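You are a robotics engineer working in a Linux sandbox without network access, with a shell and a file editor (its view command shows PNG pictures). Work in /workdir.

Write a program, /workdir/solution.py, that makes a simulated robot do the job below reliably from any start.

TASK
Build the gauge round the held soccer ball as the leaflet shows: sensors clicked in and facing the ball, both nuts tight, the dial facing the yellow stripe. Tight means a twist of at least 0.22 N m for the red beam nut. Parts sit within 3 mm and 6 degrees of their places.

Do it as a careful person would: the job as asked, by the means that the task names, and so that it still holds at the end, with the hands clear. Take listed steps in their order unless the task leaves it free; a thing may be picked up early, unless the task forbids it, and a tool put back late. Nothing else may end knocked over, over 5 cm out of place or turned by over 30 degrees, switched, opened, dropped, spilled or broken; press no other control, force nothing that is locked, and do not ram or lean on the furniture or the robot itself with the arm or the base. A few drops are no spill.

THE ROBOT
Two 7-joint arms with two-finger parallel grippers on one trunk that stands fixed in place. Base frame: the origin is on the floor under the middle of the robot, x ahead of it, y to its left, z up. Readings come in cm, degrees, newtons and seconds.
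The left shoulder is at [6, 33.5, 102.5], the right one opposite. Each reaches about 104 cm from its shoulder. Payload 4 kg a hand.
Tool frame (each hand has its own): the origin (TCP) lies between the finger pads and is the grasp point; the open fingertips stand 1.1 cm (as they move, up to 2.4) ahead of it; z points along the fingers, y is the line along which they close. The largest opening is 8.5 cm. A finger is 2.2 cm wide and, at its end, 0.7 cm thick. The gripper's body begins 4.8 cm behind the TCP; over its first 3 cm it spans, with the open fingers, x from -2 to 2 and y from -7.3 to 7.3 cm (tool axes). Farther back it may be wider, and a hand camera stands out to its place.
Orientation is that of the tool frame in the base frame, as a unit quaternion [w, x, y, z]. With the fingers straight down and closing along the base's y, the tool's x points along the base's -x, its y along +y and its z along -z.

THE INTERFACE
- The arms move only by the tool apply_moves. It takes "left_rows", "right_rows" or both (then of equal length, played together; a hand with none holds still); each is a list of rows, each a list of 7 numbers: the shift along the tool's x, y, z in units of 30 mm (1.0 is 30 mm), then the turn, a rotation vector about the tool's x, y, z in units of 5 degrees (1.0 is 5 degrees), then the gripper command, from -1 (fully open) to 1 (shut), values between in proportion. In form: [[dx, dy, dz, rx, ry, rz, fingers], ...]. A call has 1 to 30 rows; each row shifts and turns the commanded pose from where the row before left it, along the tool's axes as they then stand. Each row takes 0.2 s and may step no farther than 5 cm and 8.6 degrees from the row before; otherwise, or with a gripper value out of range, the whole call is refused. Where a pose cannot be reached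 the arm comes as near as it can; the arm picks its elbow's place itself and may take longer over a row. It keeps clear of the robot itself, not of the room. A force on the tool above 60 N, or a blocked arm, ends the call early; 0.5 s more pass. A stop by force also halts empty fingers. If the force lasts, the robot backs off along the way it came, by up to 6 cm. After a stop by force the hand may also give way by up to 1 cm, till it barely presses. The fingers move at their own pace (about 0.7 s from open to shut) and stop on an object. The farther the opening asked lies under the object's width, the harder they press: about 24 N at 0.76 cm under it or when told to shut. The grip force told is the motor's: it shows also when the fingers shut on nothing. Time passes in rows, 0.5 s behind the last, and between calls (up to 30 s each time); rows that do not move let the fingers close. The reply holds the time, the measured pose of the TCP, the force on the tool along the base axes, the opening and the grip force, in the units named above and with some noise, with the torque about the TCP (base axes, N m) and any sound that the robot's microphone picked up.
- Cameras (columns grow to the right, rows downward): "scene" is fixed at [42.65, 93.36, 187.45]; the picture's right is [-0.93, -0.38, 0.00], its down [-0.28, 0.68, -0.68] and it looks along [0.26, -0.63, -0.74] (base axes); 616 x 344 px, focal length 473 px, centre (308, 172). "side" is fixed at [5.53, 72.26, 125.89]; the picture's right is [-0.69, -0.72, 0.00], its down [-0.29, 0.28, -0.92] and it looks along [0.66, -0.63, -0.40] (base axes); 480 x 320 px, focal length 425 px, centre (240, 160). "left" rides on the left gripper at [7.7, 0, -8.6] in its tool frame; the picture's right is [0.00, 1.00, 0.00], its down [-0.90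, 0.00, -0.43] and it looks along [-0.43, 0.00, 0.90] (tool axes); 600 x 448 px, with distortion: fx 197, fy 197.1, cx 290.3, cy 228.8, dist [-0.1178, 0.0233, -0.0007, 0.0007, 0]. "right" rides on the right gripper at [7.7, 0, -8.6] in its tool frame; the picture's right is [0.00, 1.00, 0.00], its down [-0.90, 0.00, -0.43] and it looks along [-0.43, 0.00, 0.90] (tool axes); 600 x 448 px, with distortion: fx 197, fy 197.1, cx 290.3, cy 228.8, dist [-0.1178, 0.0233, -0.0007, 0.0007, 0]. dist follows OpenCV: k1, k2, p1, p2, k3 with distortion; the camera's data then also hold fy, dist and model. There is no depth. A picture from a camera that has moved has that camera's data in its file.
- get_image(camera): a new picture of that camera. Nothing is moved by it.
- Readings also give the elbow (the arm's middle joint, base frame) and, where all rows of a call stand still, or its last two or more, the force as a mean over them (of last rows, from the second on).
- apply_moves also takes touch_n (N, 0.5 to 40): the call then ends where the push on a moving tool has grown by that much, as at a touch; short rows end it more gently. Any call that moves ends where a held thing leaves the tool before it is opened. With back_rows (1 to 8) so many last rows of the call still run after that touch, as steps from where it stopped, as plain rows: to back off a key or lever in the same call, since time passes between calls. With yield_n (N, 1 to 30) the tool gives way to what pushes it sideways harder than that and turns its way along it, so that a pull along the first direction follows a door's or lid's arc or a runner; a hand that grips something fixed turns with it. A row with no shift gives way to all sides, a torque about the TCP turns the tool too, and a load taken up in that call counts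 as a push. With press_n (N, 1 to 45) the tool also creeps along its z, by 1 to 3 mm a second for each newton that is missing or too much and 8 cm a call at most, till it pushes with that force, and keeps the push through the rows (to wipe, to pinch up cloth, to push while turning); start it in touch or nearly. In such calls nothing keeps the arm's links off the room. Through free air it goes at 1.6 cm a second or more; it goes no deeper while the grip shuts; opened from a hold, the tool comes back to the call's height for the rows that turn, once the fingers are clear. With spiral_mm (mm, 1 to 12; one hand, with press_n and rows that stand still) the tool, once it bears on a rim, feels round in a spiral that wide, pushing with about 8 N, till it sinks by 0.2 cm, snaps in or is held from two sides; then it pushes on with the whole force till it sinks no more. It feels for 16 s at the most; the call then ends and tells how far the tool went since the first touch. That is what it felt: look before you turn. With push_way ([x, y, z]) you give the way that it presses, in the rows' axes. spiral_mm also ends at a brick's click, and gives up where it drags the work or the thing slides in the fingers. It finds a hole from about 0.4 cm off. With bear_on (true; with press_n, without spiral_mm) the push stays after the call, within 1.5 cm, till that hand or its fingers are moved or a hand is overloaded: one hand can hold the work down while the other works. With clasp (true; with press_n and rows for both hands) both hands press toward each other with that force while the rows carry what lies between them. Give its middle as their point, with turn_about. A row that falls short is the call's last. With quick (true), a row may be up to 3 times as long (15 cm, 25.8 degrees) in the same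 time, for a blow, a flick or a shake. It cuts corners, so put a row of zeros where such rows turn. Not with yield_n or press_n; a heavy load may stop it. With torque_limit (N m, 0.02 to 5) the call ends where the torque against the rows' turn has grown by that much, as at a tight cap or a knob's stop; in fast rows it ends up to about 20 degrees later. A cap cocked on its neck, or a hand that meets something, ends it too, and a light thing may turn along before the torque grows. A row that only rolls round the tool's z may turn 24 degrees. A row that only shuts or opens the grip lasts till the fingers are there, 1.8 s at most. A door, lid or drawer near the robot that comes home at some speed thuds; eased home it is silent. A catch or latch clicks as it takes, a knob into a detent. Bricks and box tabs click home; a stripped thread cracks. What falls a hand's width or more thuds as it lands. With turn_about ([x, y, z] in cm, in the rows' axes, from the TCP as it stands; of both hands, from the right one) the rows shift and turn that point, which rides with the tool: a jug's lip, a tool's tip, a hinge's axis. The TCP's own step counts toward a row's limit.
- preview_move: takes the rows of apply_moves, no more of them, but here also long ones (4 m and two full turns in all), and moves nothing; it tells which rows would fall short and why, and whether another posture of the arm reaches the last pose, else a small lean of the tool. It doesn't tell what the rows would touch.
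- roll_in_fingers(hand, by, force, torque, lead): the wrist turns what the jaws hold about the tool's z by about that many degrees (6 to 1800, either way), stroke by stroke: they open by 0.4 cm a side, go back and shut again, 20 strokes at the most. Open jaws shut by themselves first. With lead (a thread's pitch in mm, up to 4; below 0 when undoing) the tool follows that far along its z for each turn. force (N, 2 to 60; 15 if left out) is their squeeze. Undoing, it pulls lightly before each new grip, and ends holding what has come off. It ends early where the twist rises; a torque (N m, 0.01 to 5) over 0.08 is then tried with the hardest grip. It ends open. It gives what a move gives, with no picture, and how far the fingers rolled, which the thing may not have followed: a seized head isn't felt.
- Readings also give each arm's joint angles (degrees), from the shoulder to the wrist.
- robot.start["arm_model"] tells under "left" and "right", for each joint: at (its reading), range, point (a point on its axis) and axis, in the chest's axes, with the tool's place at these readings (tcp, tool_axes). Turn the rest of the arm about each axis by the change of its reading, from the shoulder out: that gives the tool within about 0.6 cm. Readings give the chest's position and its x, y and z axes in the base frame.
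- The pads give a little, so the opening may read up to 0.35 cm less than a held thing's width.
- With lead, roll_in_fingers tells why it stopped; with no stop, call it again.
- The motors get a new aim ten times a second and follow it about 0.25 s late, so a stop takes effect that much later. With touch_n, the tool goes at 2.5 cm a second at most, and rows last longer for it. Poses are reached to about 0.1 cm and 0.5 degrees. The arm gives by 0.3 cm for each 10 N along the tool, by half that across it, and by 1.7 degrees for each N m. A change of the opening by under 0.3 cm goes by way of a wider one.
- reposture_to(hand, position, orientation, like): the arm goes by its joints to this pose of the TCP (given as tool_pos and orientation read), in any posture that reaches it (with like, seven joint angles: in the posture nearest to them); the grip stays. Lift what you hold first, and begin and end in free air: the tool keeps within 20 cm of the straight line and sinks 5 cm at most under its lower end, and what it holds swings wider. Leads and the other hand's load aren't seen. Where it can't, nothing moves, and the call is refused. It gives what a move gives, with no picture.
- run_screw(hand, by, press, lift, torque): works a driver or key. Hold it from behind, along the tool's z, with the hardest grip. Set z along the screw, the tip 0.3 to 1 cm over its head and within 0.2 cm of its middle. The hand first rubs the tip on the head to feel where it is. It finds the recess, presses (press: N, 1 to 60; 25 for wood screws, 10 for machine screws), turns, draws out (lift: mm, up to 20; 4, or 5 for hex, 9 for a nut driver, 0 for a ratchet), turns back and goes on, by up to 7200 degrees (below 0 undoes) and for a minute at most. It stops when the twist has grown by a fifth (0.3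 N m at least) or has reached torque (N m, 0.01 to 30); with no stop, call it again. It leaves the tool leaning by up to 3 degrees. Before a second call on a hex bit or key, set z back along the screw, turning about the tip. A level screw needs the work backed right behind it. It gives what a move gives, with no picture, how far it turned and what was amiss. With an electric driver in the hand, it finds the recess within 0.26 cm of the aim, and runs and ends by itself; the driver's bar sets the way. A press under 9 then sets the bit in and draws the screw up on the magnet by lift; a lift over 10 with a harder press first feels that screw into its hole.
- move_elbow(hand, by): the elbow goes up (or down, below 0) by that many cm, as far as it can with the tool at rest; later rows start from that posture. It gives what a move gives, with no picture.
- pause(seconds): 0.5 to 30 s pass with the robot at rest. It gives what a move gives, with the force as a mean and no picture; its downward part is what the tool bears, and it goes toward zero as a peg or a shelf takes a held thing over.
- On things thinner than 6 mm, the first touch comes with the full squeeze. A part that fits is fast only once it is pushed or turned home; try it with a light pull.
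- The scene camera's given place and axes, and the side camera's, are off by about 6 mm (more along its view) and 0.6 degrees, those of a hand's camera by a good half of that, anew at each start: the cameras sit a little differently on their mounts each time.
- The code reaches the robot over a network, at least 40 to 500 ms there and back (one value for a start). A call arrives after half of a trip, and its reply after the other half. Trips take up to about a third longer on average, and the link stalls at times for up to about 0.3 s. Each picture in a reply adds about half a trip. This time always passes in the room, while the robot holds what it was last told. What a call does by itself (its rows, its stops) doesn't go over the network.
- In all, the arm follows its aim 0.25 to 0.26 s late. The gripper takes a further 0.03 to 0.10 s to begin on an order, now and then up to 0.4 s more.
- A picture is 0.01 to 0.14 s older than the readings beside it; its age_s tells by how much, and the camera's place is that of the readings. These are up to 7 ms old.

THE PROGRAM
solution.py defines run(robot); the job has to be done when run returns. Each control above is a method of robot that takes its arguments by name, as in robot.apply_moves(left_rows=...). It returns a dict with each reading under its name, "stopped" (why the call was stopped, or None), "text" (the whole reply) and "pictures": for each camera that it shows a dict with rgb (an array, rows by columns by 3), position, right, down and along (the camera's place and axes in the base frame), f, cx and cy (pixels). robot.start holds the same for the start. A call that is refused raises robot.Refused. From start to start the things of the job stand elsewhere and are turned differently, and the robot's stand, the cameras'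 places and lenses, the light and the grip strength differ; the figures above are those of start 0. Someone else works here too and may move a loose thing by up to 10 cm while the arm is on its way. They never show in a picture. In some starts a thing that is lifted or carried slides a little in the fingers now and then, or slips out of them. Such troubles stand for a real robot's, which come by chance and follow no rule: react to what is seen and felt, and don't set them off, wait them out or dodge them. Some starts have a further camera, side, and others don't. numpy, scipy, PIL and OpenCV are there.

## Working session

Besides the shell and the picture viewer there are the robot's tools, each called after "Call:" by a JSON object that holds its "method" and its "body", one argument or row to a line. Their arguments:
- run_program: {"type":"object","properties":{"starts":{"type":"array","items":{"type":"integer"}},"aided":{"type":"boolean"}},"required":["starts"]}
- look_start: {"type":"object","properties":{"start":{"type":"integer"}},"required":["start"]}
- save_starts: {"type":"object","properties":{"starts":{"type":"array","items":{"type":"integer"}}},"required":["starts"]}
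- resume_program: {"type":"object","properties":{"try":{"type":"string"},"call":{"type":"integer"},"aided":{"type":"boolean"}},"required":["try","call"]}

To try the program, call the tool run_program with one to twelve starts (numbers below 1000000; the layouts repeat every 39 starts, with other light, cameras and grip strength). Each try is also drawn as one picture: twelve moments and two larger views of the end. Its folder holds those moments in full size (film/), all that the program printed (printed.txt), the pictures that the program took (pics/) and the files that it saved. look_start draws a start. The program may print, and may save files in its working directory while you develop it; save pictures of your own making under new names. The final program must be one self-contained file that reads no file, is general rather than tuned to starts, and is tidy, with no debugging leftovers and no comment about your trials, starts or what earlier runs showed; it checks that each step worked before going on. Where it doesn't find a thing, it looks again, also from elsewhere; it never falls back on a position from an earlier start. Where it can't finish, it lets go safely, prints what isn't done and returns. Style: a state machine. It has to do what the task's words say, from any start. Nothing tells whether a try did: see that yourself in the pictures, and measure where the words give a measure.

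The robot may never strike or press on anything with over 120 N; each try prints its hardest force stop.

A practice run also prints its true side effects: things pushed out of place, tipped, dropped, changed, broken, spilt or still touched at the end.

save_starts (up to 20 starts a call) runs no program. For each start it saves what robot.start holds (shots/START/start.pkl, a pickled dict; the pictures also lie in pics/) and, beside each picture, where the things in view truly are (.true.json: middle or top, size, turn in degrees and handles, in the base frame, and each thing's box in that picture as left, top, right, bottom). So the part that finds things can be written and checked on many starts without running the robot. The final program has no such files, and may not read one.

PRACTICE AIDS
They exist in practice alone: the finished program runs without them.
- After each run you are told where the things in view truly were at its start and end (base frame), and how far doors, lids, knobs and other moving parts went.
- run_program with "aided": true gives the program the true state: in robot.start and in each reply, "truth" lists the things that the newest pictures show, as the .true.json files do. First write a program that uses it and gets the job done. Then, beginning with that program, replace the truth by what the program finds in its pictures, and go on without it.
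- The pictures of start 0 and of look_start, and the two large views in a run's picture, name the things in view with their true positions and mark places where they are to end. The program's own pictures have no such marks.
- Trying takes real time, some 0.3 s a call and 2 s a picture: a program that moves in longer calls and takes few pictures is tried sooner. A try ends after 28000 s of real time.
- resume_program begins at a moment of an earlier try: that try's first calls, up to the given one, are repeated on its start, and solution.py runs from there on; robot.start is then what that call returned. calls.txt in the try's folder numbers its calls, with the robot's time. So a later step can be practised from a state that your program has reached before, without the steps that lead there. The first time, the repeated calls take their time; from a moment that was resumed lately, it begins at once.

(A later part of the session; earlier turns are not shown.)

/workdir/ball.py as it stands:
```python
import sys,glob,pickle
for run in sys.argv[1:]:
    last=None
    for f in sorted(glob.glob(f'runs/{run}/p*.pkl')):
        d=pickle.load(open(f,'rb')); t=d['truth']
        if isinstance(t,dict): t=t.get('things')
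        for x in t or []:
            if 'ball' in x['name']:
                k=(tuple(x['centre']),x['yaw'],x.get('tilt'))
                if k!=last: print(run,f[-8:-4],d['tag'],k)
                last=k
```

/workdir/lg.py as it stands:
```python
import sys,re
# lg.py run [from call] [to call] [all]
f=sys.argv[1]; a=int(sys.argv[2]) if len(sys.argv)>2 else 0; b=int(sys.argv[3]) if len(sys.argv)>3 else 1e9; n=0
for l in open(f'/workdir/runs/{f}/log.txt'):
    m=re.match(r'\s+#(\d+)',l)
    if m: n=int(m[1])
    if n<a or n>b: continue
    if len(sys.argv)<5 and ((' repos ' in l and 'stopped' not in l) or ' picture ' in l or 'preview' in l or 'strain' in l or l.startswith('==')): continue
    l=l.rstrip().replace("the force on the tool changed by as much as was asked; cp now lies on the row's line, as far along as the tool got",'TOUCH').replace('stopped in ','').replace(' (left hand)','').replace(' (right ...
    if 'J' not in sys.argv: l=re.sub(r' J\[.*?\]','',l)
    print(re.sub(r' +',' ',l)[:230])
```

```bash
cd /workdir; cat src/h_job.py
```

```text
# --------------------------------------------------------------------------- the job

SIDES = {"right": -1, "left": 1}
OVERVIEWS = {"right": [shift(55, -45, 105) @ aim(0, 20), shift(50, -14, 100) @ aim(5, 22)],
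             "left": [shift(55, 25, 105) @ aim(0, 20)]}
PARKING = {"right": shift(42, -42, 108) @ aim(0, 25), "left": shift(42, 38, 108) @ aim(0, 25)}
# Where a hand looks from: its place from the base's middle, its yaw and its pitch, for the left side.
CLOSE_LOOKS = [(-16, 17, 14, -10, 22), (-5, 28, 16, -55, 20), (7, 35, 19, 0, 20), (-16, 36, 19, 0, 15)]
FURTHER_LOOKS = [(-22, 0, 17, 0, 25), (10, 30, 20, -35, 40), (-8, 47, 22, -15, 25), (-18, 22, 30, 0, 20),
                 (-12, 18, 42, 0, 22), (-12, 5, 44, 0, 22)]
LIFT = straight_up(5.0)     # how a part is taken off the bench
PECKS = [(0, 0), (-1, 0), (1, 0), (0, -1), (0, 1), (-1, -1), (1, 1), (-1, 1), (1, -1), (0, 0)]
STROKE = 105                # how far a nut is turned with one grip
NUT_TORQUE = 0.35           # N m
MOST_SETBACKS = 8           # in one step


class Step:
    """One part to be built in; seat is its place in the base's axes."""

    def __init__(self, name, kind, seat):
        self.name, self.kind, self.seat = name, kind, seat
        self.done, self.detours = False, 0
        self.shunned = []       # moves that the arm could not begin

    def allows(self, move):
        return not any(move.resembles(other) for other in self.shunned)


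def leaflet():
    """The steps in the leaflet's order."""
    def pair(kind, height, reach=POST_REACH):
        return [Step(f"{side} {kind.name}", kind, shift(0, sign * reach, height) @ turn(z=-90 * sign))
                for side, sign in SIDES.items()]

    carriers, beam_top = SOCKET_HEIGHT + SPACER_HEIGHT, POST_LENGTH + BEAM_THICKNESS
    return [*pair(POST, 0), *pair(SPACER, SOCKET_HEIGHT), *pair(CARRIER, carriers),
            *pair(SENSOR, carriers + CARRIER_HEIGHT, POST_REACH - SENSOR_REACH),
            Step("beam", BEAM, shift(z=POST_LENGTH) @ turn(z=90)), *pair(NUT, beam_top),
            Step("bush", BUSH, shift(z=beam_top)), Step("dial", DIAL, shift(z=BALL_HEIGHT + BALL_RADIUS + DIAL_STEM))]


class Job:
    """A state machine: each state is a method that returns the next state, or None at the end.

    survey -> next_step -> plan -> approach -> pick -> bring -> put [-> screw] -> release [-> snap]
    -> inspect -> next_step ... -> finish. A Setback leads to recover, and from there to look_round,
    carry_on or next_step; too many of them lead to give_up.
    """

    def __init__(self, robot):
        self.robot, readings = robot, dict(robot.start)
        self.arms = {hand: Arm(robot, hand, readings) for hand in SIDES}
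        self.steps = leaflet()
        self.bench = Bench([step.kind for step in self.steps])
        self.step = self.part = self.arm = self.move = None
        self.final = False      # whether the move under way ends in the part's seat
        self.setbacks = 0

    def run(self):
        state = self.survey
        state = DEV.begin(self, state)  # dev
        while state:
            try:
                DEV.enter(self, state)  # dev
                state = state()
            except (Setback, self.robot.Refused) as trouble:
                print(f"{self.step.name if self.step else 'survey'}: {trouble}")
                LOG("SETBACK", trouble)  # dev
                self.setbacks += 1
                state = self.recover if self.setbacks <= MOST_SETBACKS else self.give_up

    # ----------------------------------------------------------------------- getting about

    def room(self, arm):
        """What one arm has to keep clear of, the other arm included."""
        return self.bench.room(balls=[ball for other in self.arms.values() if other is not arm for ball in other.bulk()])

    def park(self, arm):
        if apart(arm.aimed, PARKING[arm.hand])[0] > 1:
            arm.go(PARKING[arm.hand], self.room(arm))

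    def make_room_for(self, arm):
        for other in self.arms.values():
            if other is not arm:
                self.park(other)

    def look_from(self, arm, tool):
        arm.go(tool, self.room(arm))
        return arm.look()

    def lookouts(self, arm, looks):
        sign, middle = SIDES[arm.hand], shift(*self.bench.base[:3, 3])
        return [middle @ shift(x, sign * y, z) @ aim(sign * yaw, pitch) for x, y, z, yaw, pitch in looks]

    # ----------------------------------------------------------------------- seats

    @property
    def seat(self):
        return self.bench.base @ self.step.seat

    def loose_parts(self):
        """The parts that could serve for this step; one that is already on the seat is the only one."""
        loose = [part for part in self.bench.parts if part.kind is self.step.kind and not part.built and part.pose is not None]
        return [part for part in loose if self.on_seat(part)] or loose

    def on_seat(self, part):
        """Whether a part is in its seat or on the way into it."""
        x, y, z = part.middle - carry(self.seat, part.kind.middle)
        return math.hypot(x, y) < 1.2 and -1 < z < part.kind.hover and lean(part.pose) < 20

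    def is_home(self, part):
        if part.kind in (SENSOR, NUT):
            return part.fast and self.on_seat(part)
        x, y, z = part.middle - carry(self.seat, part.kind.middle)
        angle = lean(part.pose) if part.kind is BUSH else part.kind.angle(part.pose, self.seat)
        return math.hypot(x, y) < 0.6 and abs(z) < 0.4 and angle < 4.5

    def target(self, part):
        """The part's seat. The fingers hold a sensor and the bush too low to take them all the way home."""
        kind, room = part.kind, self.bench.room(part)
        if kind is SENSOR:
            side = np.sign(self.step.seat[1, 3])
            pose = self.seat @ shift(z=0.55) @ turn(y=-2) @ turn(z=-2 * side)      # leaning away from the ball
            lead = np.array([[0, 0, kind.hover - 0.55], [-2.5, -0.3 * side, 3.5]]) @ self.bench.base[:3, :3].T
            return Site(pose, lead, room, kind.rim, kind.home, cramped=True)
        short = 0.5 if kind is BUSH else 0
        return Site(raised(self.seat, short), straight_up(kind.hover - short), room, kind.rim, kind.home, STROKE * (kind is NUT))

    def source(self, part, target):
        """Where a part is taken from. One that sits badly in its seat is drawn out the way it went in."""
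        if not self.on_seat(part):
            return Site(part.pose, LIFT, target.room)
        out = max((part.pose - target.poses[0])[2, 3], 0)
        return target.but(poses=part.pose, lead=target.lead - out * UP)

    def stops(self, part):
        """Sites at which a part can be set down: a sensor's own hole in the block, and the bench."""
        room, hole = self.bench.room(part), part.pose if part.pose is not None and in_block(part.pose) else part.hole
        if part.kind is SENSOR and hole is not None:
            yield Site(hole @ spins(180), np.array([[0, 0, SENSOR.hover], [0, 0, 5]]), room, PEG_LENGTH)
        for rest in part.kind.rests:
            poses = self.bench.free_places(part, rest)
            if len(poses):
                yield Site(poses, LIFT, room)

    # ----------------------------------------------------------------------- states: finding things

    def survey(self):
        """Finds the base, with it how the two hand cameras really sit, and then the parts."""
        self.bench.base, views = None, []
        for hand, arm in self.arms.items():
            aside = shift(*DICE.normal(0, min(self.setbacks, 2), 3))
            own = [self.look_from(arm, aside @ tool) for tool in OVERVIEWS[hand]]
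            arm.lens.wood = wood_tint(own)
            views += own
        self.bench.base = find_stripe(views)
        if self.bench.base is None:
            raise Setback("the yellow stripe is not to be seen")
        for arm in self.arms.values():
            self.make_room_for(arm)
            views += [self.look_from(arm, aside @ tool) for tool in self.lookouts(arm, CLOSE_LOOKS)]
        base = calibrate(views, self.bench.base)
        if base is None:
            raise Setback("the base does not fit its pictures")
        self.bench.base, self.setbacks = base, 0
        for part in self.bench.parts:
            self.bench.find(part, views)
        return self.look_round

    def look_round(self):
        """Looks for the parts that are not known, from one place after another, the likeliest first."""
        bench = self.bench
        lost = [part for part in bench.parts if part.pose is None]
        if not lost:
            return self.next_step
        place = next((part.last_seen for part in lost if part.last_seen is not None), bench.base[:3, 3])
        lookouts = [(arm, tool) for arm in self.arms.values() for tool in self.lookouts(arm, CLOSE_LOOKS + FURTHER_LOOKS)]
        lookouts.sort(key=lambda lookout: np.linalg.norm((carry(lookout[1], np.array([5, 0, 12])) - place) * [1, 1, 0.7]))
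        lookouts.sort(key=lambda lookout, first=lookouts[0][0]: lookout[0] is not first)
        views = []
        for arm, tool in lookouts:
            if bench.room().tool_gaps(tool[None], gripper_balls(WIDEST))[0] < 2:
                continue
            self.make_room_for(arm)
            if arm.asked_opening < WIDEST:
                arm.open_to(WIDEST)
            try:
                views.append(self.look_from(arm, tool))
            except NoWay:
                continue
            if len(views) > 1:
                self.seek(lost, views[-4:])
            if all(part.pose is not None for part in lost):
                break
        return self.next_step

    def seek(self, parts, views):
        for part in parts:
            if part.pose is None and part is self.part and self.final and not self.step.done:
                search, freedom = self.bench.search(views, part), propped(part.kind, self.seat)
                match = max((search.near(raised(self.seat, share * part.kind.rim), freedom) for share in (0, 0.5, 1)),
                            key=lambda match: match.sure * match.merit)
                DEV.found(part, match)  # dev
                if match.sure:
                    part.pose, part.level = match.pose, False
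            if part.pose is None:
                self.bench.find(part, views)

    def next_step(self):
        self.step = next((step for step in self.steps if not step.done), None)
        if self.step is None:
            return self.finish
        parts = self.loose_parts()
        if not parts:
            self.setbacks += 2
            raise Setback("the part is not to be seen")
        if self.is_home(parts[0]):
            parts[0].built = self.step.done = True
            parts[0].pose, self.setbacks = self.seat, 0
            return self.next_step
        if parts[0] is self.part and self.part.kind is SENSOR and self.on_seat(self.part) and self.setbacks < 2:
            return self.snap
        return self.plan

    # ----------------------------------------------------------------------- states: planning

    def plan(self):
        """Chooses the part, the arm and the grip; a part is set down between where none will do."""
        for self.final, moves in self.choices():
            moves = sorted(filter(self.step.allows, moves), key=lambda move: move.cost + 0.5 * self.setbacks * DICE.random())
            self.move = next((move for move in moves[:10] if move.route()), None)
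            if self.move:
                self.part, self.arm = self.move.part, self.move.arm
                self.step.detours += not self.final
                LOG("plan", self.final, moves.index(self.move), self.arm.hand, self.move.cost, self.move.strain, desc(self.move.take.tool), self.move.take.opening, "->", desc(self.move.leave.tool), self.move.leave.opening)  # dev
                return self.approach
        self.step.shunned.clear()
        raise Setback("there is no way to take it to its place")

    def choices(self):
        """Lists of moves, from the plainest on, and whether they end in the seat."""
        parts = self.loose_parts()
        yield True, [move for part in parts for move in self.direct_moves(part)]
        for stops in zip(*map(self.stops, parts)) if self.step.detours < 6 else ():
            yield False, [move for part, stop in zip(parts, stops) for move in self.detours(part, stop)]

    def direct_moves(self, part):
        moves, site = [], self.target(part)
        for arm in self.arms.values():
            target = Options(part.kind, site, arm.chain)
            source = Options(part.kind, self.source(part, site), arm.chain, np.isfinite(target.least))
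            moves += moves_between(arm, part, source, target)
        for move in moves:
            move.cost += apart(part.pose, self.seat)[0] / 25
        return moves

    def detours(self, part, stop):
        """Moves to a place from which another grip or the other arm can take the part to its seat."""
        kind, target = part.kind, self.target(part)
        source, legs = self.source(part, target), {}
        for arm, site in itertools.product(self.arms.values(), (source, target)):
            there = Options(kind, site, arm.chain)
            here = Options(kind, stop, arm.chain, there.cheapest_grips(14))
            legs[arm, site] = there, (here.by_pose() + there.least + kind.grips[2]).min(1)
        extras = [(apart(pose, part.pose)[0] + apart(pose, self.seat)[0]) / 40 + kind.angle(pose, self.seat) / 120
                  if apart(pose, part.pose)[0] > 3 or kind.angle(pose, part.pose) > 20 else np.inf for pose in stop.poses]
        totals = [(legs[first, source][1][i] + legs[second, target][1][i] + extra, first, second, i)
                  for first, second in itertools.product(self.arms.values(), repeat=2) for i, extra in enumerate(extras)]
        for _, first, second, i in sorted((total for total in totals if total[0] < np.inf), key=lambda total: total[0])[:10]:
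            both = []
            for arm, site in ((first, source), (second, target)):
                there = legs[arm, site][0]
                here = Options(kind, stop.but(poses=stop.poses[i]), arm.chain, there.cheapest_grips(14))
                moves = moves_between(arm, part, *((there, here) if site is source else (here, there)))
                both.append(sorted(filter(self.step.allows, moves), key=lambda move: move.cost))
            if both[0] and any(move.route() for move in both[1][:3]):
                for move in both[0]:
                    move.cost += both[1][0].cost + extras[i]
                return both[0]
        return []

    # ----------------------------------------------------------------------- states: moving a part

    def approach(self):
        """Brings the open hand before the part and looks whether all is still as planned."""
        arm, part, take = self.arm, self.part, self.move.take
        self.make_room_for(arm)
        arm.open_to(take.opening)
        try:
            arm.go(take.back, self.room(arm), self.move.path, self.move.postures, self.move.strain)
        except NoWay:
            self.step.shunned.append(self.move)
            raise
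        view = arm.look()
        search = self.bench.search([view], part)
        match = search.near(take.part, part.freedom(take.part))
        DEV.match("approach", match, take.part, part.kind)  # dev
        if not match.sure:
            part.forget()
        elif part.kind is DIAL and search.face_shows(match.pose) < -1:
            part.pose = match.pose @ turn(z=180)
            raise Setback("it faces the other way")
        else:
            part.pose = match.pose
            part.views.append(view)
        if self.bench.review(view) or part.pose is None:
            raise Setback("something has been moved")
        distance, angle = apart(part.pose @ take.grip, take.tool)
        if distance > 0.8 or angle > 6:
            raise Setback("it lies otherwise than planned for")
        return self.pick

    def pick(self):
        """Puts the fingers round the part, looks once more, and grips."""
        arm, part, take = self.arm, self.part, self.move.take
        tool = part.pose @ take.grip
        if arm.glide(tool @ inverse(take.tool) @ take.back, tool, touch_n=6):
            part.forget()
            raise Setback("the fingers met something on their way to it")
        view, freedom = arm.look(), part.freedom(part.pose)
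        DEV.match("alone", self.bench.search([view], part).fit(part.pose, freedom), part.pose, part.kind)  # dev
        if self.bench.search([view], part).fit(part.pose, freedom).refuted:
            part.forget()
            raise Setback("it is not between the fingers")
        DEV.match("between", self.bench.search([*part.views[-2:], view], part).fit(part.pose, freedom), part.pose, part.kind)  # dev
        part.pose = self.bench.search([*part.views[-2:], view], part).fit(part.pose, freedom).pose
        tool = part.pose @ take.grip
        if apart(arm.tool, tool)[0] > 0.15:
            arm.aimed = arm.tool
            arm.glide(tool, step=0.3, touch_n=6)
        arm.open_to(0)
        if not arm.grips(self.move.width):
            arm.open_to(take.opening)
            part.forget()
            raise Setback("the fingers did not close on it")
        if part.kind is NUT and self.on_seat(part):
            self.move.leave = take
        # The pads centre the part and square it up; what is left is a shift and a turn between them.
        miss = inverse(arm.tool) @ tool
        arm.held = shift(miss[0, 3], 0, miss[2, 3]) @ turn(y=rotation_vector(miss)[1]) @ inverse(take.grip)
        if in_block(part.pose):
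            part.hole = part.pose
        arm.load, arm.width, arm.heard_snap, part.pose, part.views = part, self.move.width, False, None, []
        return self.screw if self.move.leave is take else self.bring

    def bring(self):
        arm, take = self.arm, self.move.take
        lead = [shift(*offset) @ arm.aimed for offset in take.site.lead]
        lead[-1] = between(lead[-2] if len(lead) > 1 else arm.aimed, lead[-1], 0.85)
        arm.fly([*along([arm.aimed, *lead, take.top], 1.3)[1:], *self.move.rows])
        return self.put

    def check_hold(self):
        """Looks how the part sits in the fingers, and takes note if it has slid."""
        arm, kind = self.arm, self.part.kind
        if not arm.grips(arm.width):
            raise Setback("it has left the fingers")
        view = arm.look()
        search, pose = self.bench.search([view], self.part), view.tool @ arm.held
        for scale in (1, 3):
            match = search.near(pose, Freedom([0.3 * scale, 0.03, 0.3 * scale, 0.3, 4 * scale, 0.3],
                                              inverse(arm.held)[:3, 3], view.tool))
            DEV.match("hold", match, pose, kind, view.tool)  # dev
            if match.likely:
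                distance, angle = apart(view.tool, match.pose @ inverse(arm.held))
                if distance > 0.2 or angle > 1.5:
                    arm.held = inverse(view.tool) @ match.pose
                return

    def holding_at(self, offset):
        """The tool's pose that holds the part at a shift from where it is to be left."""
        return shift(*offset) @ self.move.leave.part @ inverse(self.arm.held)

    def height(self):
        """How far the held part is over its seat, or over the place where it is to be set down."""
        middle, goal = self.part.kind.middle, self.seat if self.final else self.move.leave.part
        return (carry(self.arm.tool @ self.arm.held, middle) - carry(goal, middle))[2]

    def lower(self):
        """Lowers the part straight down till it bears, slowly near the rim and near the end."""
        arm, site = self.arm, self.move.leave.site
        start = self.height()
        heights, end = [start], (site.poses[0] - self.seat)[2, 3] if site.cramped else -1.2
        while heights[-1] > end:
            slow = abs(heights[-1] - site.rim) < 1.2 or heights[-1] < 1.2
            heights.append(max(heights[-1] - (0.2 if slow else 0.5), end))
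        arm.play([raised(arm.aimed, height - start) for height in heights[1:]], touch_n=5)
        LOG("height", self.height())  # dev
        if not arm.grips(arm.width):
            raise Setback("it has left the fingers")

    def put(self):
        """Lowers the part into its place by touch; where it bears on the rim, tries a little to each side."""
        arm, site = self.arm, self.move.leave.site
        self.check_hold()
        distance, angle = apart(self.holding_at(site.lead[-1]), self.move.leave.top)
        if distance > 0.8 or angle > 5:
            return self.carry_on
        if arm.glide(*map(self.holding_at, site.lead[::-1]), step=1.0, **({"touch_n": 5} if site.cramped else {})):
            raise Setback("the hand met something over the place")
        arm.aimed = arm.tool
        if not site.rim:
            self.lower()
            return self.release
        inside, above = max(0.7 * site.rim, site.rim - 1.5, site.home), self.holding_at(site.lead[0])
        for x, y in np.array(PECKS) * (0.2 if self.part.kind is SENSOR else 0.3):
            arm.glide_freely(raised(arm.aimed, min(0.8, (above - arm.aimed)[2, 3])), step=0.5)
            arm.glide_freely(moved_to(above, np.r_[above[:2, 3] + [x, y], arm.aimed[2, 3]]), step=0.5)
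            self.lower()
            if self.height() < inside:
                break
        return self.sink

    def sink(self):
        """Takes the part the rest of the way home; where it sticks, feels round for the way on."""
        arm, kind, site, spirals = self.arm, self.part.kind, self.move.leave.site, 0
        while self.height() > site.home:
            before = self.height()
            self.lower()
            if self.height() > before - 0.15:
                if spirals == 2 and self.height() < min(3, site.rim / 2):
                    break       # it may have slid in the fingers; the next look will tell
                if spirals == 2:
                    raise Setback("it does not go into its place")
                spirals += 1
                arm.play([arm.aimed] * 3, spiral_mm=5, **arm.pressing(6 if kind is SENSOR else 12))
                LOG("height", self.height())  # dev
        return self.screw if kind is NUT else self.release

    def screw(self):
        """Runs a nut down its stud, stroke by stroke, and tightens it."""
        arm, part, opening = self.arm, self.part, self.move.leave.opening
        axis, start, misses = carry(arm.tool @ arm.held, part.kind.middle), raised(arm.tool, -self.height()), 0
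        spare = Room([box(0, 130, -70, 70, 0, self.seat[2, 3])], []).tool_gaps(start[None], gripper_balls(arm.width))[0]
        start = raised(start, -np.clip(spare - 0.35, -0.2, 0.3))      # as low as the beam lets the fingers go
        LOG("spare", spare)  # dev
        part.pose, part.level, arm.load = self.seat, False, None      # the stud keeps it from here on

        def turned(tool, angles):
            return [shift(*axis) @ turn(z=-angle) @ shift(*-axis) @ tool for angle in angles]

        def swing_back():
            angle = apart(start, arm.aimed)[1]
            rows = [arm.aimed, *turned(start, np.linspace(angle, 0, 2 + int(angle / 8))[1:])]
            arm.play(rows, [opening] * len(rows))
            arm.aimed = arm.tool

        def tighten():
            swing_back()
            arm.play([start, start], [opening, 0])
            for angle in range(3, STROKE, 3):
                arm.play(turned(start, [angle] * 3))
                LOG("tighten", angle, "twist", arm.twist(axis))  # dev
                if arm.twist(axis) > NUT_TORQUE:
                    return True
                if angle > 12 and arm.twist(axis) < 0.06:
                    return False
            return False

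        arm.play(turned(arm.aimed, np.linspace(5, STROKE, 21)), torque_limit=0.25, **arm.pressing(5))
        for _ in range(40):
            swing_back()
            rows = [start, start, *turned(start, np.linspace(7.5, STROKE, 14))]
            stopped = arm.play(rows, [opening] + [arm.width - 0.45] * (len(rows) - 1), torque_limit=0.15)
            _ % 4 == 0 and DEV.nut(self)  # dev
            misses = 0 if arm.grips(arm.width) else misses + 1
            if misses == 3:
                arm.open_to(opening)
                part.forget()
                raise Setback("it has left its stud")
            if stopped and tighten():
                part.fast = True
                swing_back()
                return self.release
        arm.open_to(opening)
        raise Setback("it does not get tight")

    def release(self):
        arm, part, leave = self.arm, self.part, self.move.leave
        tool = arm.tool
        arm.open_to(leave.opening)
        part.pose, part.level, arm.load = self.seat if self.final else leave.part, not self.final, None
        arm.glide_freely(shift(*(leave.back - leave.tool)[:3, 3]) @ tool, step=1.0 if leave.site.cramped else 2.0)
        return self.snap if leave.site.cramped else self.inspect

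    def snap(self):
        """Presses a sensor home with the edge of the shut fingertips, till it clicks."""
        arm, side = self.arm, np.sign(self.step.seat[1, 3])
        camera_up = self.move.leave.tool[2, 0] > 0
        top = moved_to(self.bench.base, carry(self.seat, np.array([0.1, 0, SENSOR_HEIGHT])))
        tool = top @ aim(6 * side, 45, camera_up) @ shift(1.1 if camera_up else -1.1, 0, -fingertip(0))
        self.make_room_for(arm)
        arm.open_to(0)
        arm.go(raised(tool, 2), self.room(arm))
        for force in (6, 12, 18):
            touched = arm.glide(raised(tool, -0.8), step=0.25, touch_n=force)
            height = (arm.tool - tool)[2, 3]
            LOG("snap", arm.heard_snap, height)  # dev
            arm.glide_freely(raised(tool, 2))
            self.part.fast = arm.heard_snap or bool(touched and force > 15 and abs(height) < 0.15)
            if self.part.fast:
                break
        arm.glide_freely(arm.aimed @ shift(z=-6))
        arm.open_to(5)
        if not self.part.fast:
            self.part.forget()
            raise Setback("it does not click")
        return self.inspect

    def inspect(self):
        """Looks whether the part is where it was left."""
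        part, view = self.part, self.arm.look()
        freedom = seated(part.kind) if self.final else part.freedom(part.pose)
        match = self.bench.search([view], part).near(part.pose, freedom)
        DEV.match("inspect", match, part.pose, part.kind)  # dev
        if not match.likely:
            part.forget()
            raise Setback("it is not to be seen where it was left")
        if match.sure:
            part.pose, part.views = match.pose, [view]
        if self.final and not self.is_home(part):
            raise Setback("it does not sit as it should")
        return self.next_step

    # ----------------------------------------------------------------------- states: mishaps and the end

    def free_hands(self):
        """Takes note of a lost load, and draws the empty hands out of tight places."""
        for arm in self.arms.values():
            if arm.load and not arm.grips(arm.width):
                arm.load.forget(arm.tool[:3, 3])
                arm.load = None
                if arm.opening > 0.3:
                    arm.open_to(arm.opening + 1)
            if not arm.load:
                arm.back_out(self.bench.room())

    def recover(self):
        self.free_hands()
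        if self.step is None and not any(part.pose is not None for part in self.bench.parts):
            return self.survey
        return self.carry_on if self.arm and self.arm.load else self.look_round

    def carry_on(self):
        """With the part still in the fingers, finds a new way to its seat, or else to a free place."""
        arm, part, leave = self.arm, self.part, self.move.leave
        arm.aimed = arm.tool
        x, y, z = (arm.tool - self.holding_at(leave.site.lead[0]))[:3, 3]
        if math.hypot(x, y) < 1.5 and z < 0:
            arm.glide_freely(raised(arm.aimed, -z), step=1.0)
        self.check_hold()
        seats = [(True, self.target(part))] if self.final and self.setbacks < 3 else []
        for final, site in seats + [(False, stop) for stop in self.stops(part) if self.setbacks < 4 or not stop.rim]:
            options = Options(part.kind, site, arm.chain, grips=(inverse(arm.held)[None], np.array([arm.width]), np.zeros(1)))
            options.costs += np.linalg.norm(options.parts[:, :3, 3] - arm.tool[:3, 3], axis=1) / 40
            for stance in options.stances(0, 6):
                if stance.settle(arm.chain, True):
                    arm.go(stance.top, self.room(arm), stance.path(True), stance.postures, stance.strain)
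                    self.final, self.move.leave = final, stance
                    return self.put
        raise Setback("there is no place to put it")

    def give_up(self):
        """Sets down what is held, and ends."""
        try:
            self.free_hands()
            if self.arm and self.arm.load:
                self.carry_on()
                self.put()
                self.release()
        except (Setback, self.robot.Refused) as trouble:
            print(f"letting go: {trouble}")
        return self.finish

    def finish(self):
        """Takes the hands away and tells what is left undone."""
        for arm in self.arms.values():
            try:
                self.park(arm)
            except (Setback, self.robot.Refused) as trouble:
                print(f"parking: {trouble}")
        undone = [step.name for step in self.steps if not step.done]
        print("Not done: " + ", ".join(undone) if undone else "The gauge is built.")


def run(robot):
    Job(robot).run()
```

```bash
cd /workdir; python3 lg.py 020_start8 112 144 all J | cut -c1-260; python3 ball.py 020_start8 020_start10 020_start12 020_start9 020_start11 020_start13 020_start14 020_start15; cat dev.py
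```

```text
 #112 t244.9 r apply1 p[ 71.04 7.72 112.32] F[-1.2 0.1 0.0] T[0.03 0.0 -0.03] w4.01/27.3 J[80 61 91 70 -53 41 -11]
 #113 t251.6 r apply30 {touch_n: 5} p[ 71.12 7.73 101.01] F[-0.4 1.0 -0.6] T[-0.04 0.04 -0.03] w4.01/27.8 J[81 67 83 80 -59 28 -8]
 #114 t256.4 r apply30 {touch_n: 5} p[71.09 7.72 91.77] F[-3.2 0.7 0.5] T[0.02 0.16 0.03] w4.01/27.9 J[80 72 74 83 -66 18 -5] row 20: TOUCH
height 6.35
== left spacer/sink n 114 cpu 72 mem 256
 #115 t260.7 r apply22 {touch_n: 5} p[71.04 7.69 85.5 ] F[-3.2 -1.0 -0.3] T[-0.06 0.15 0.01] w4.01/27.5 J[79 76 68 84 -68 10 -5] row 18: TOUCH
height 0.08
== left spacer/release n 115 cpu 72 mem 256
 #116 t261.9 r apply1 p[71.31 7.63 85.5 ] F[-0.68 0.19 0.06] T[-0.01 -0.01 0.01] w5.79/0.1 J[78 76 67 84 -68 9 -4]
 #117 t263.4 r apply4 p[64.3 7.59 89.45] F[0.1 0.2 -0.3] T[0.05 -0.02 0.03] w5.79/0.1 J[88 70 70 94 -66 10 -5]
== left spacer/inspect n 117 cpu 72 mem 256
 #118 picture right
 match inspect [-0.04 0.03 0.03][ 0.5 -0.5 0.3] sup 0.91 n 92 sc 0.60 ERR [-0.12 0.05 0.01] tilt 0/1
== left spacer/next_step n 118 cpu 72 mem 256
== left spacer/next_step n 118 cpu 72 mem 256
== right carrier/plan n 118 cpu 72 mem 256
plan False 0 right 8.66 0.00 p[ 69.5 -53. 76.9] yaw-43 pitch0 camdown 6.20 -> p[ 57.3 -20.2 76.8] yaw60 pitch0 camdown 6.20
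== right carrier/approach n 118 cpu 79 mem 256
 #119 t271.6 r apply1 p[64.37 7.65 89.47] F[-0.36 -0.07 0.09] T[0.02 -0.01 0.01] w6.22/0.1 J[88 70 70 94 -66 10 -5]
 strain 0.27 0.60
 preview every row is in reach
 #121 t277.9 r apply20 p[ 69.83 -52.9 85.06] F[-0.4 -0.6 0.4] T[0.0 -0.02 0.02] w6.22/0.0 J[-8 60 27 46 -23 77 83]
 posture off [ -7. 61. 33. 47. -29. 78. 86.] [ -8. 60. 27. 46. -23. 77. 83.]
 #122 picture right
 match approach [-0.02 -0.02 -0. ][-0. 0. -0.1] sup 0.95 n 171 sc 0.73 ERR [-0.11 0.08 0.05] tilt 0/0
== right carrier/pick n 122 cpu 81 mem 256
 #123 t282.6 r apply5 {touch_n: 6} p[ 69.38 -53.15 76.78] F[1.3 0.5 0.1] T[0.01 -0.01 0.01] w6.22/0.1 J[-8 65 27 52 -26 68 86]
 #124 picture right
 match alone [ 0.01 0. -0. ][-0. 0. 0.] sup 0.86 n 145 sc 0.67 ERR [-0.1 0.08 0.05] tilt 0/0
 match between [ 0. -0. -0.01][-0. 0. -0.] sup 0.90 n 313 sc 0.74 ERR [-0.11 0.07 0.05] tilt 0/0
 #125 t283.9 r apply1 {touch_n: 6} p[ 69.5 -53.03 76.96] F[-0.2 1.0 0.1] T[0.01 0.03 0.02] w6.22/0.1 J[-8 66 27 51 -26 68 85]
 #126 t285.7 r apply1 p[ 69.54 -53. 76.93] F[0.02 0.01 -0.24] T[-0.02 0.01 0.03] w4.4/28.1 J[-8 66 27 51 -26 68 85]
== right carrier/bring n 126 cpu 81 mem 256
 #127 t292.4 r apply30 p[ 67.44 -46.86 82.55] F[0.1 0.6 -1.5] T[0.0 0.0 -0.01] w4.4/27.5 J[6 60 47 61 -41 74 -13]
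 #128 t298.2 r apply26 p[ 57.37 -20.19 81.67] F[0.5 0.1 -1.2] T[-0.01 0.03 0.01] w4.4/27.6 J[47 58 63 88 -54 69 -94]
== right carrier/put n 128 cpu 81 mem 256
 #129 picture right
 match hold [-0.07 0.01 0.08][-0. -0.5 -0.1] sup 0.89 n 132 sc 0.59 ERR [ 0.02 0.11 -0.01] tilt 1/0 prior [-0.01 0.03 0.06]
 #130 t299.4 r apply1 p[ 57.32 -20.17 81.79] F[0.4 -0.3 -0.6] T[-0.03 -0.01 0.01] w4.4/27.9 J[47 57 63 89 -54 68 -93]
 #131 t303.1 r apply19 {touch_n: 5} p[ 57.4 -20.19 76.93] F[-0.9 -0.3 0.6] T[0.0 0.03 0.0] w4.4/27.9 J[46 61 60 90 -58 64 -91] row 15: TOUCH
height 0.05
== right carrier/release n 131 cpu 81 mem 256
 #132 t304.3 r apply1 p[ 57.4 -20.19 76.93] F[0.02 0.16 -0.23] T[0.04 -0.01 0.04] w6.19/0.1 J[46 61 60 90 -58 64 -91]
 #133 t305.9 r apply5 p[ 57.4 -20.22 84.98] F[-1.0 0.4 -0.4] T[-0.06 -0.02 0.0] w6.19/0.0 J[47 54 64 87 -51 71 -95]
== right carrier/inspect n 133 cpu 81 mem 256
 #134 picture right
 match inspect [ 0.13 0.15 -0. ][-0. -0. 0.2] sup 0.92 n 166 sc 0.72 ERR [ 0.02 0.09 -0. ] tilt 0/0
== right carrier/next_step n 134 cpu 81 mem 256
== right carrier/plan n 134 cpu 81 mem 256
plan True 0 right 4.77 1.51 p[ 57.1 -20.6 76.8] yaw60 pitch60 camup 6.20 -> p[ 71.7 -27.9 89. ] yaw90 pitch60 camup 6.20
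== right carrier/approach n 134 cpu 83 mem 256
 #135 t308.9 r apply1 p[ 57.4 -20.26 84.98] F[0.01 0.05 0.0] T[-0.01 -0.02 0.02] w6.19/0.0 J[47 54 64 87 -51 71 -95]
 strain inf 2.11
 preview every row is in reach
 #137 t311.7 r apply3 p[ 57.28 -20.18 92.95] F[0.1 -0.5 -0.3] T[-0.01 0.0 0.02] w6.19/0.1 J[48 49 68 81 -46 80 -99]
 #138 t321.3 r repos p[ 53.99 -29.99 110.97] F[0.2 -0.1 0.0] T[-0.02 0.01 -0.02] w6.19/0.1 J[-26 18 6 103 115 -77 -62]
 preview every row is in reach
 #140 t324.2 r apply10 p[ 53.6 -26.83 80.82] F[-0.1 -0.7 0.7] T[0.01 0.01 0.04] w6.19/0.1 J[-27 54 0 118 92 -60 -9]
 #141 picture right
 match approach [-0.08 -0.07 -0. ][-0. -0. -0.3] sup 0.92 n 166 sc 0.73 ERR [-0.06 0.01 -0. ] tilt 0/0
== right carrier/pick n 141 cpu 85 mem 256
 #142 t329.0 r apply5 {touch_n: 6} p[ 56.99 -20.66 76.79] F[-0.4 0.3 0.1] T[0.01 0.02 0.02] w6.19/0.2 J[-19 60 -4 115 80 -55 -5]
 #143 picture right
 match alone [ 0. 0.02 -0.01][ 0. -0. 0.1] sup 0.86 n 142 sc 0.66 ERR [-0.06 0.03 -0.01] tilt 0/0
 match between [ 0.02 0.02 -0.01][ 0. -0. 0.1] sup 0.87 n 457 sc 0.74 ERR [-0.04 0.03 -0.01] tilt 0/0
 #144 t331.1 r apply1 p[ 56.99 -20.71 76.81] F[-0.05 0.2 0.07] T[0.01 0.0 -0.02] w4.41/27.3 J[-20 60 -4 115 80 -55 -5]
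== right carrier/bring n 144 cpu 85 mem 256
020_start8 0003 /survey ((71.8, -9.8, 90.1), 150.0, 127)
020_start8 0143 right carrier/pick ((99.4, -13.3, 85.0), -126.0, 82)
020_start10 0003 /survey ((71.8, -9.8, 90.1), 150.0, 127)
020_start10 0090 right spacer/approach ((71.8, -9.8, 90.1), 153.0, 127)
020_start10 0277 right sensor/look_round ((71.8, -9.8, 90.1), 152.0, 127)
020_start12 0003 /survey ((71.8, -9.8, 90.1), 150.0, 127)
020_start12 0097 right spacer/approach ((71.8, -9.8, 90.1), 147.0, 127)
020_start12 0258 left sensor/inspect ((71.8, -9.8, 90.1), 153.0, 130)
020_start9 0003 /survey ((71.8, -9.8, 90.1), 150.0, 127)
020_start9 0319 right sensor/inspect ((71.8, -9.8, 90.1), 149.0, 127)
020_start9 0346 left sensor/inspect ((71.8, -9.8, 90.1), 150.0, 128)
020_start11 0003 /survey ((71.8, -9.8, 90.1), 150.0, 127)
020_start11 0250 right sensor/inspect ((71.8, -9.8, 90.1), 149.0, 127)
020_start13 0003 /survey ((71.8, -9.8, 90.1), 150.0, 127)
020_start14 0003 /survey ((71.8, -9.8, 90.1), 150.0, 127)
020_start14 0225 right sensor/inspect ((71.8, -9.8, 90.1), 149.0, 127)
020_start14 0253 left sensor/inspect ((71.8, -9.8, 90.1), 150.0, 127)
020_start15 0003 /survey ((71.8, -9.8, 90.1), 150.0, 127)
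020_start15 0271 right sensor/inspect ((71.8, -9.8, 90.1), 149.0, 127)
020_start15 0299 left sensor/inspect ((71.8, -9.8, 90.1), 150.0, 128)
import sys,glob,os
from devlog import *
_src=''.join(open(f).read() for f in sorted(glob.glob('/workdir/src/[a-y]_*.py')))
exec(compile(_src,'/workdir/_all.py','exec'),globals())
open('/workdir/_all.py','w').write(_src)
from tools import *
def tool_of(o,h):
    q=o[h+'_orientation']; T=np.eye(4); T[:3,:3]=Rotation.from_quat([*q[1:],q[0]]).as_matrix(); T[:3,3]=o[h+'_tool_pos']; return T
def overlay(sightings,values,scale=3,pad=15,size=None,gam=0.75):
    v=sightings[0].view
    allp=np.concatenate([s.pixels(values,s.points) for s in sightings if len(s.points)])
    lo=np.maximum(allp.min(0)-pad,0).astype(int); hi=np.minimum(allp.max(0)+pad,v.lens.size).astype(int)
    if size: scale=size/max(hi-lo)
    im=cv2.resize((255*(v.smooth[lo[1]:hi[1],lo[0]:hi[0]]/255)**gam).astype(np.uint8),None,fx=scale,fy=scale,interpolation=cv2.INTER_CUBIC)
    for s in sightings:
        if not len(s.points): continue
        m=s.misses(values)
        for p,e,w in zip(s.pixels(values,s.points),m,s.weights):
            q=(p-lo+0.5)*scale-0.5
            cv2.circle(im,(int(round(q[0])),int(round(q[1]))),1,(0,255,0) if abs(e)<0.6 and w>0.15 else ((255,0,0) if w>0.15 else (0,128,255)),-1)
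    return im
class DimSighting(Sighting):
    """shape rebuilt from values"""
    def __init__(s,view,make,idx,place,**k):
        s.make,s.idx,s.cache=make,idx,{}
        super().__init__(view,None,place,**k)
    def shp(s,values):
        k=tuple(np.round(values[s.idx],6))
        if k not in s.cache: s.cache[k]=s.make(*k)
        return s.cache[k]
    def measure(s,values,reach):
        s.shape=s.shp(values); s.sel=s.pick(values); s.cur=None; Sighting.measure(s,values,reach)
    def misses(s,values):
        sh=s.shp(values); assert len(sh.points)==len(s.shape.points)
        return ((s.pixels(values,sh.points[s.sel])-s.found)*s.normals).sum(1)
class FixedShape(Shape):
    def __init__(s,n): super().__init__(); s.n=n
    def edge(s,a,b,*r):
        L=np.linalg.norm(np.subtract(a,b)); s.spacing=L/s.n; Shape.edge(s,a,b,*r)
def true_parts(things):
    out=[]
    for t in things:
        c=t['centre']; n=t['name']; y=t['yaw']; z0,z1=t['foot_top_z']; T=shift(c[0],c[1],z0)@turn(z=y)
        if n=='profile post': out.append((POST,shift(*c)@turn(z=y)@turn(x=-t['tilt'])@shift(z=-15.3)))
        if n=='square spacer': out.append((SPACER,T))
        if n=='sensor carrier': out.append((CARRIER,T@shift(-1.8)))
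        if n=='gauge beam': out.append((BEAM,T))
        if n=='gauge bush': out.append((BUSH,T@shift(z=1.4)))
        if n=='red beam nut': out.append((NUT,T))
        if n=='distance sensor': out.append((SENSOR,T@shift(z=1.0)))
        if n=='dial gauge': out.append((DIAL,T@turn(z=90)@shift(z=3.6)))
    return out

def load_view(run,n,lens=None):
    d=pickle.load(open(f'/workdir/runs/{run}/p{n:04d}.pkl','rb')); p=d['pic']; p['rgb']=cv2.imread(f'/workdir/runs/{run}/p{n:04d}.png')[...,::-1].copy()
    if lens is None:
        lens=Lens(p,camera_pose(p)@inverse(d['given'])); lens.mount=d['mount']; lens.wood=d['wood']
    v=View(p,lens,d['opening']); v.d=d; return v
def show(v,kind,pose,size=400,pad=20,**k):
    s=Sighting(v,kind.shape,lambda x:pose,**k); s.measure(None,2)
    return overlay([s],None,size=size,pad=pad) if len(s.points) else np.zeros((10,10,3),np.uint8)
```

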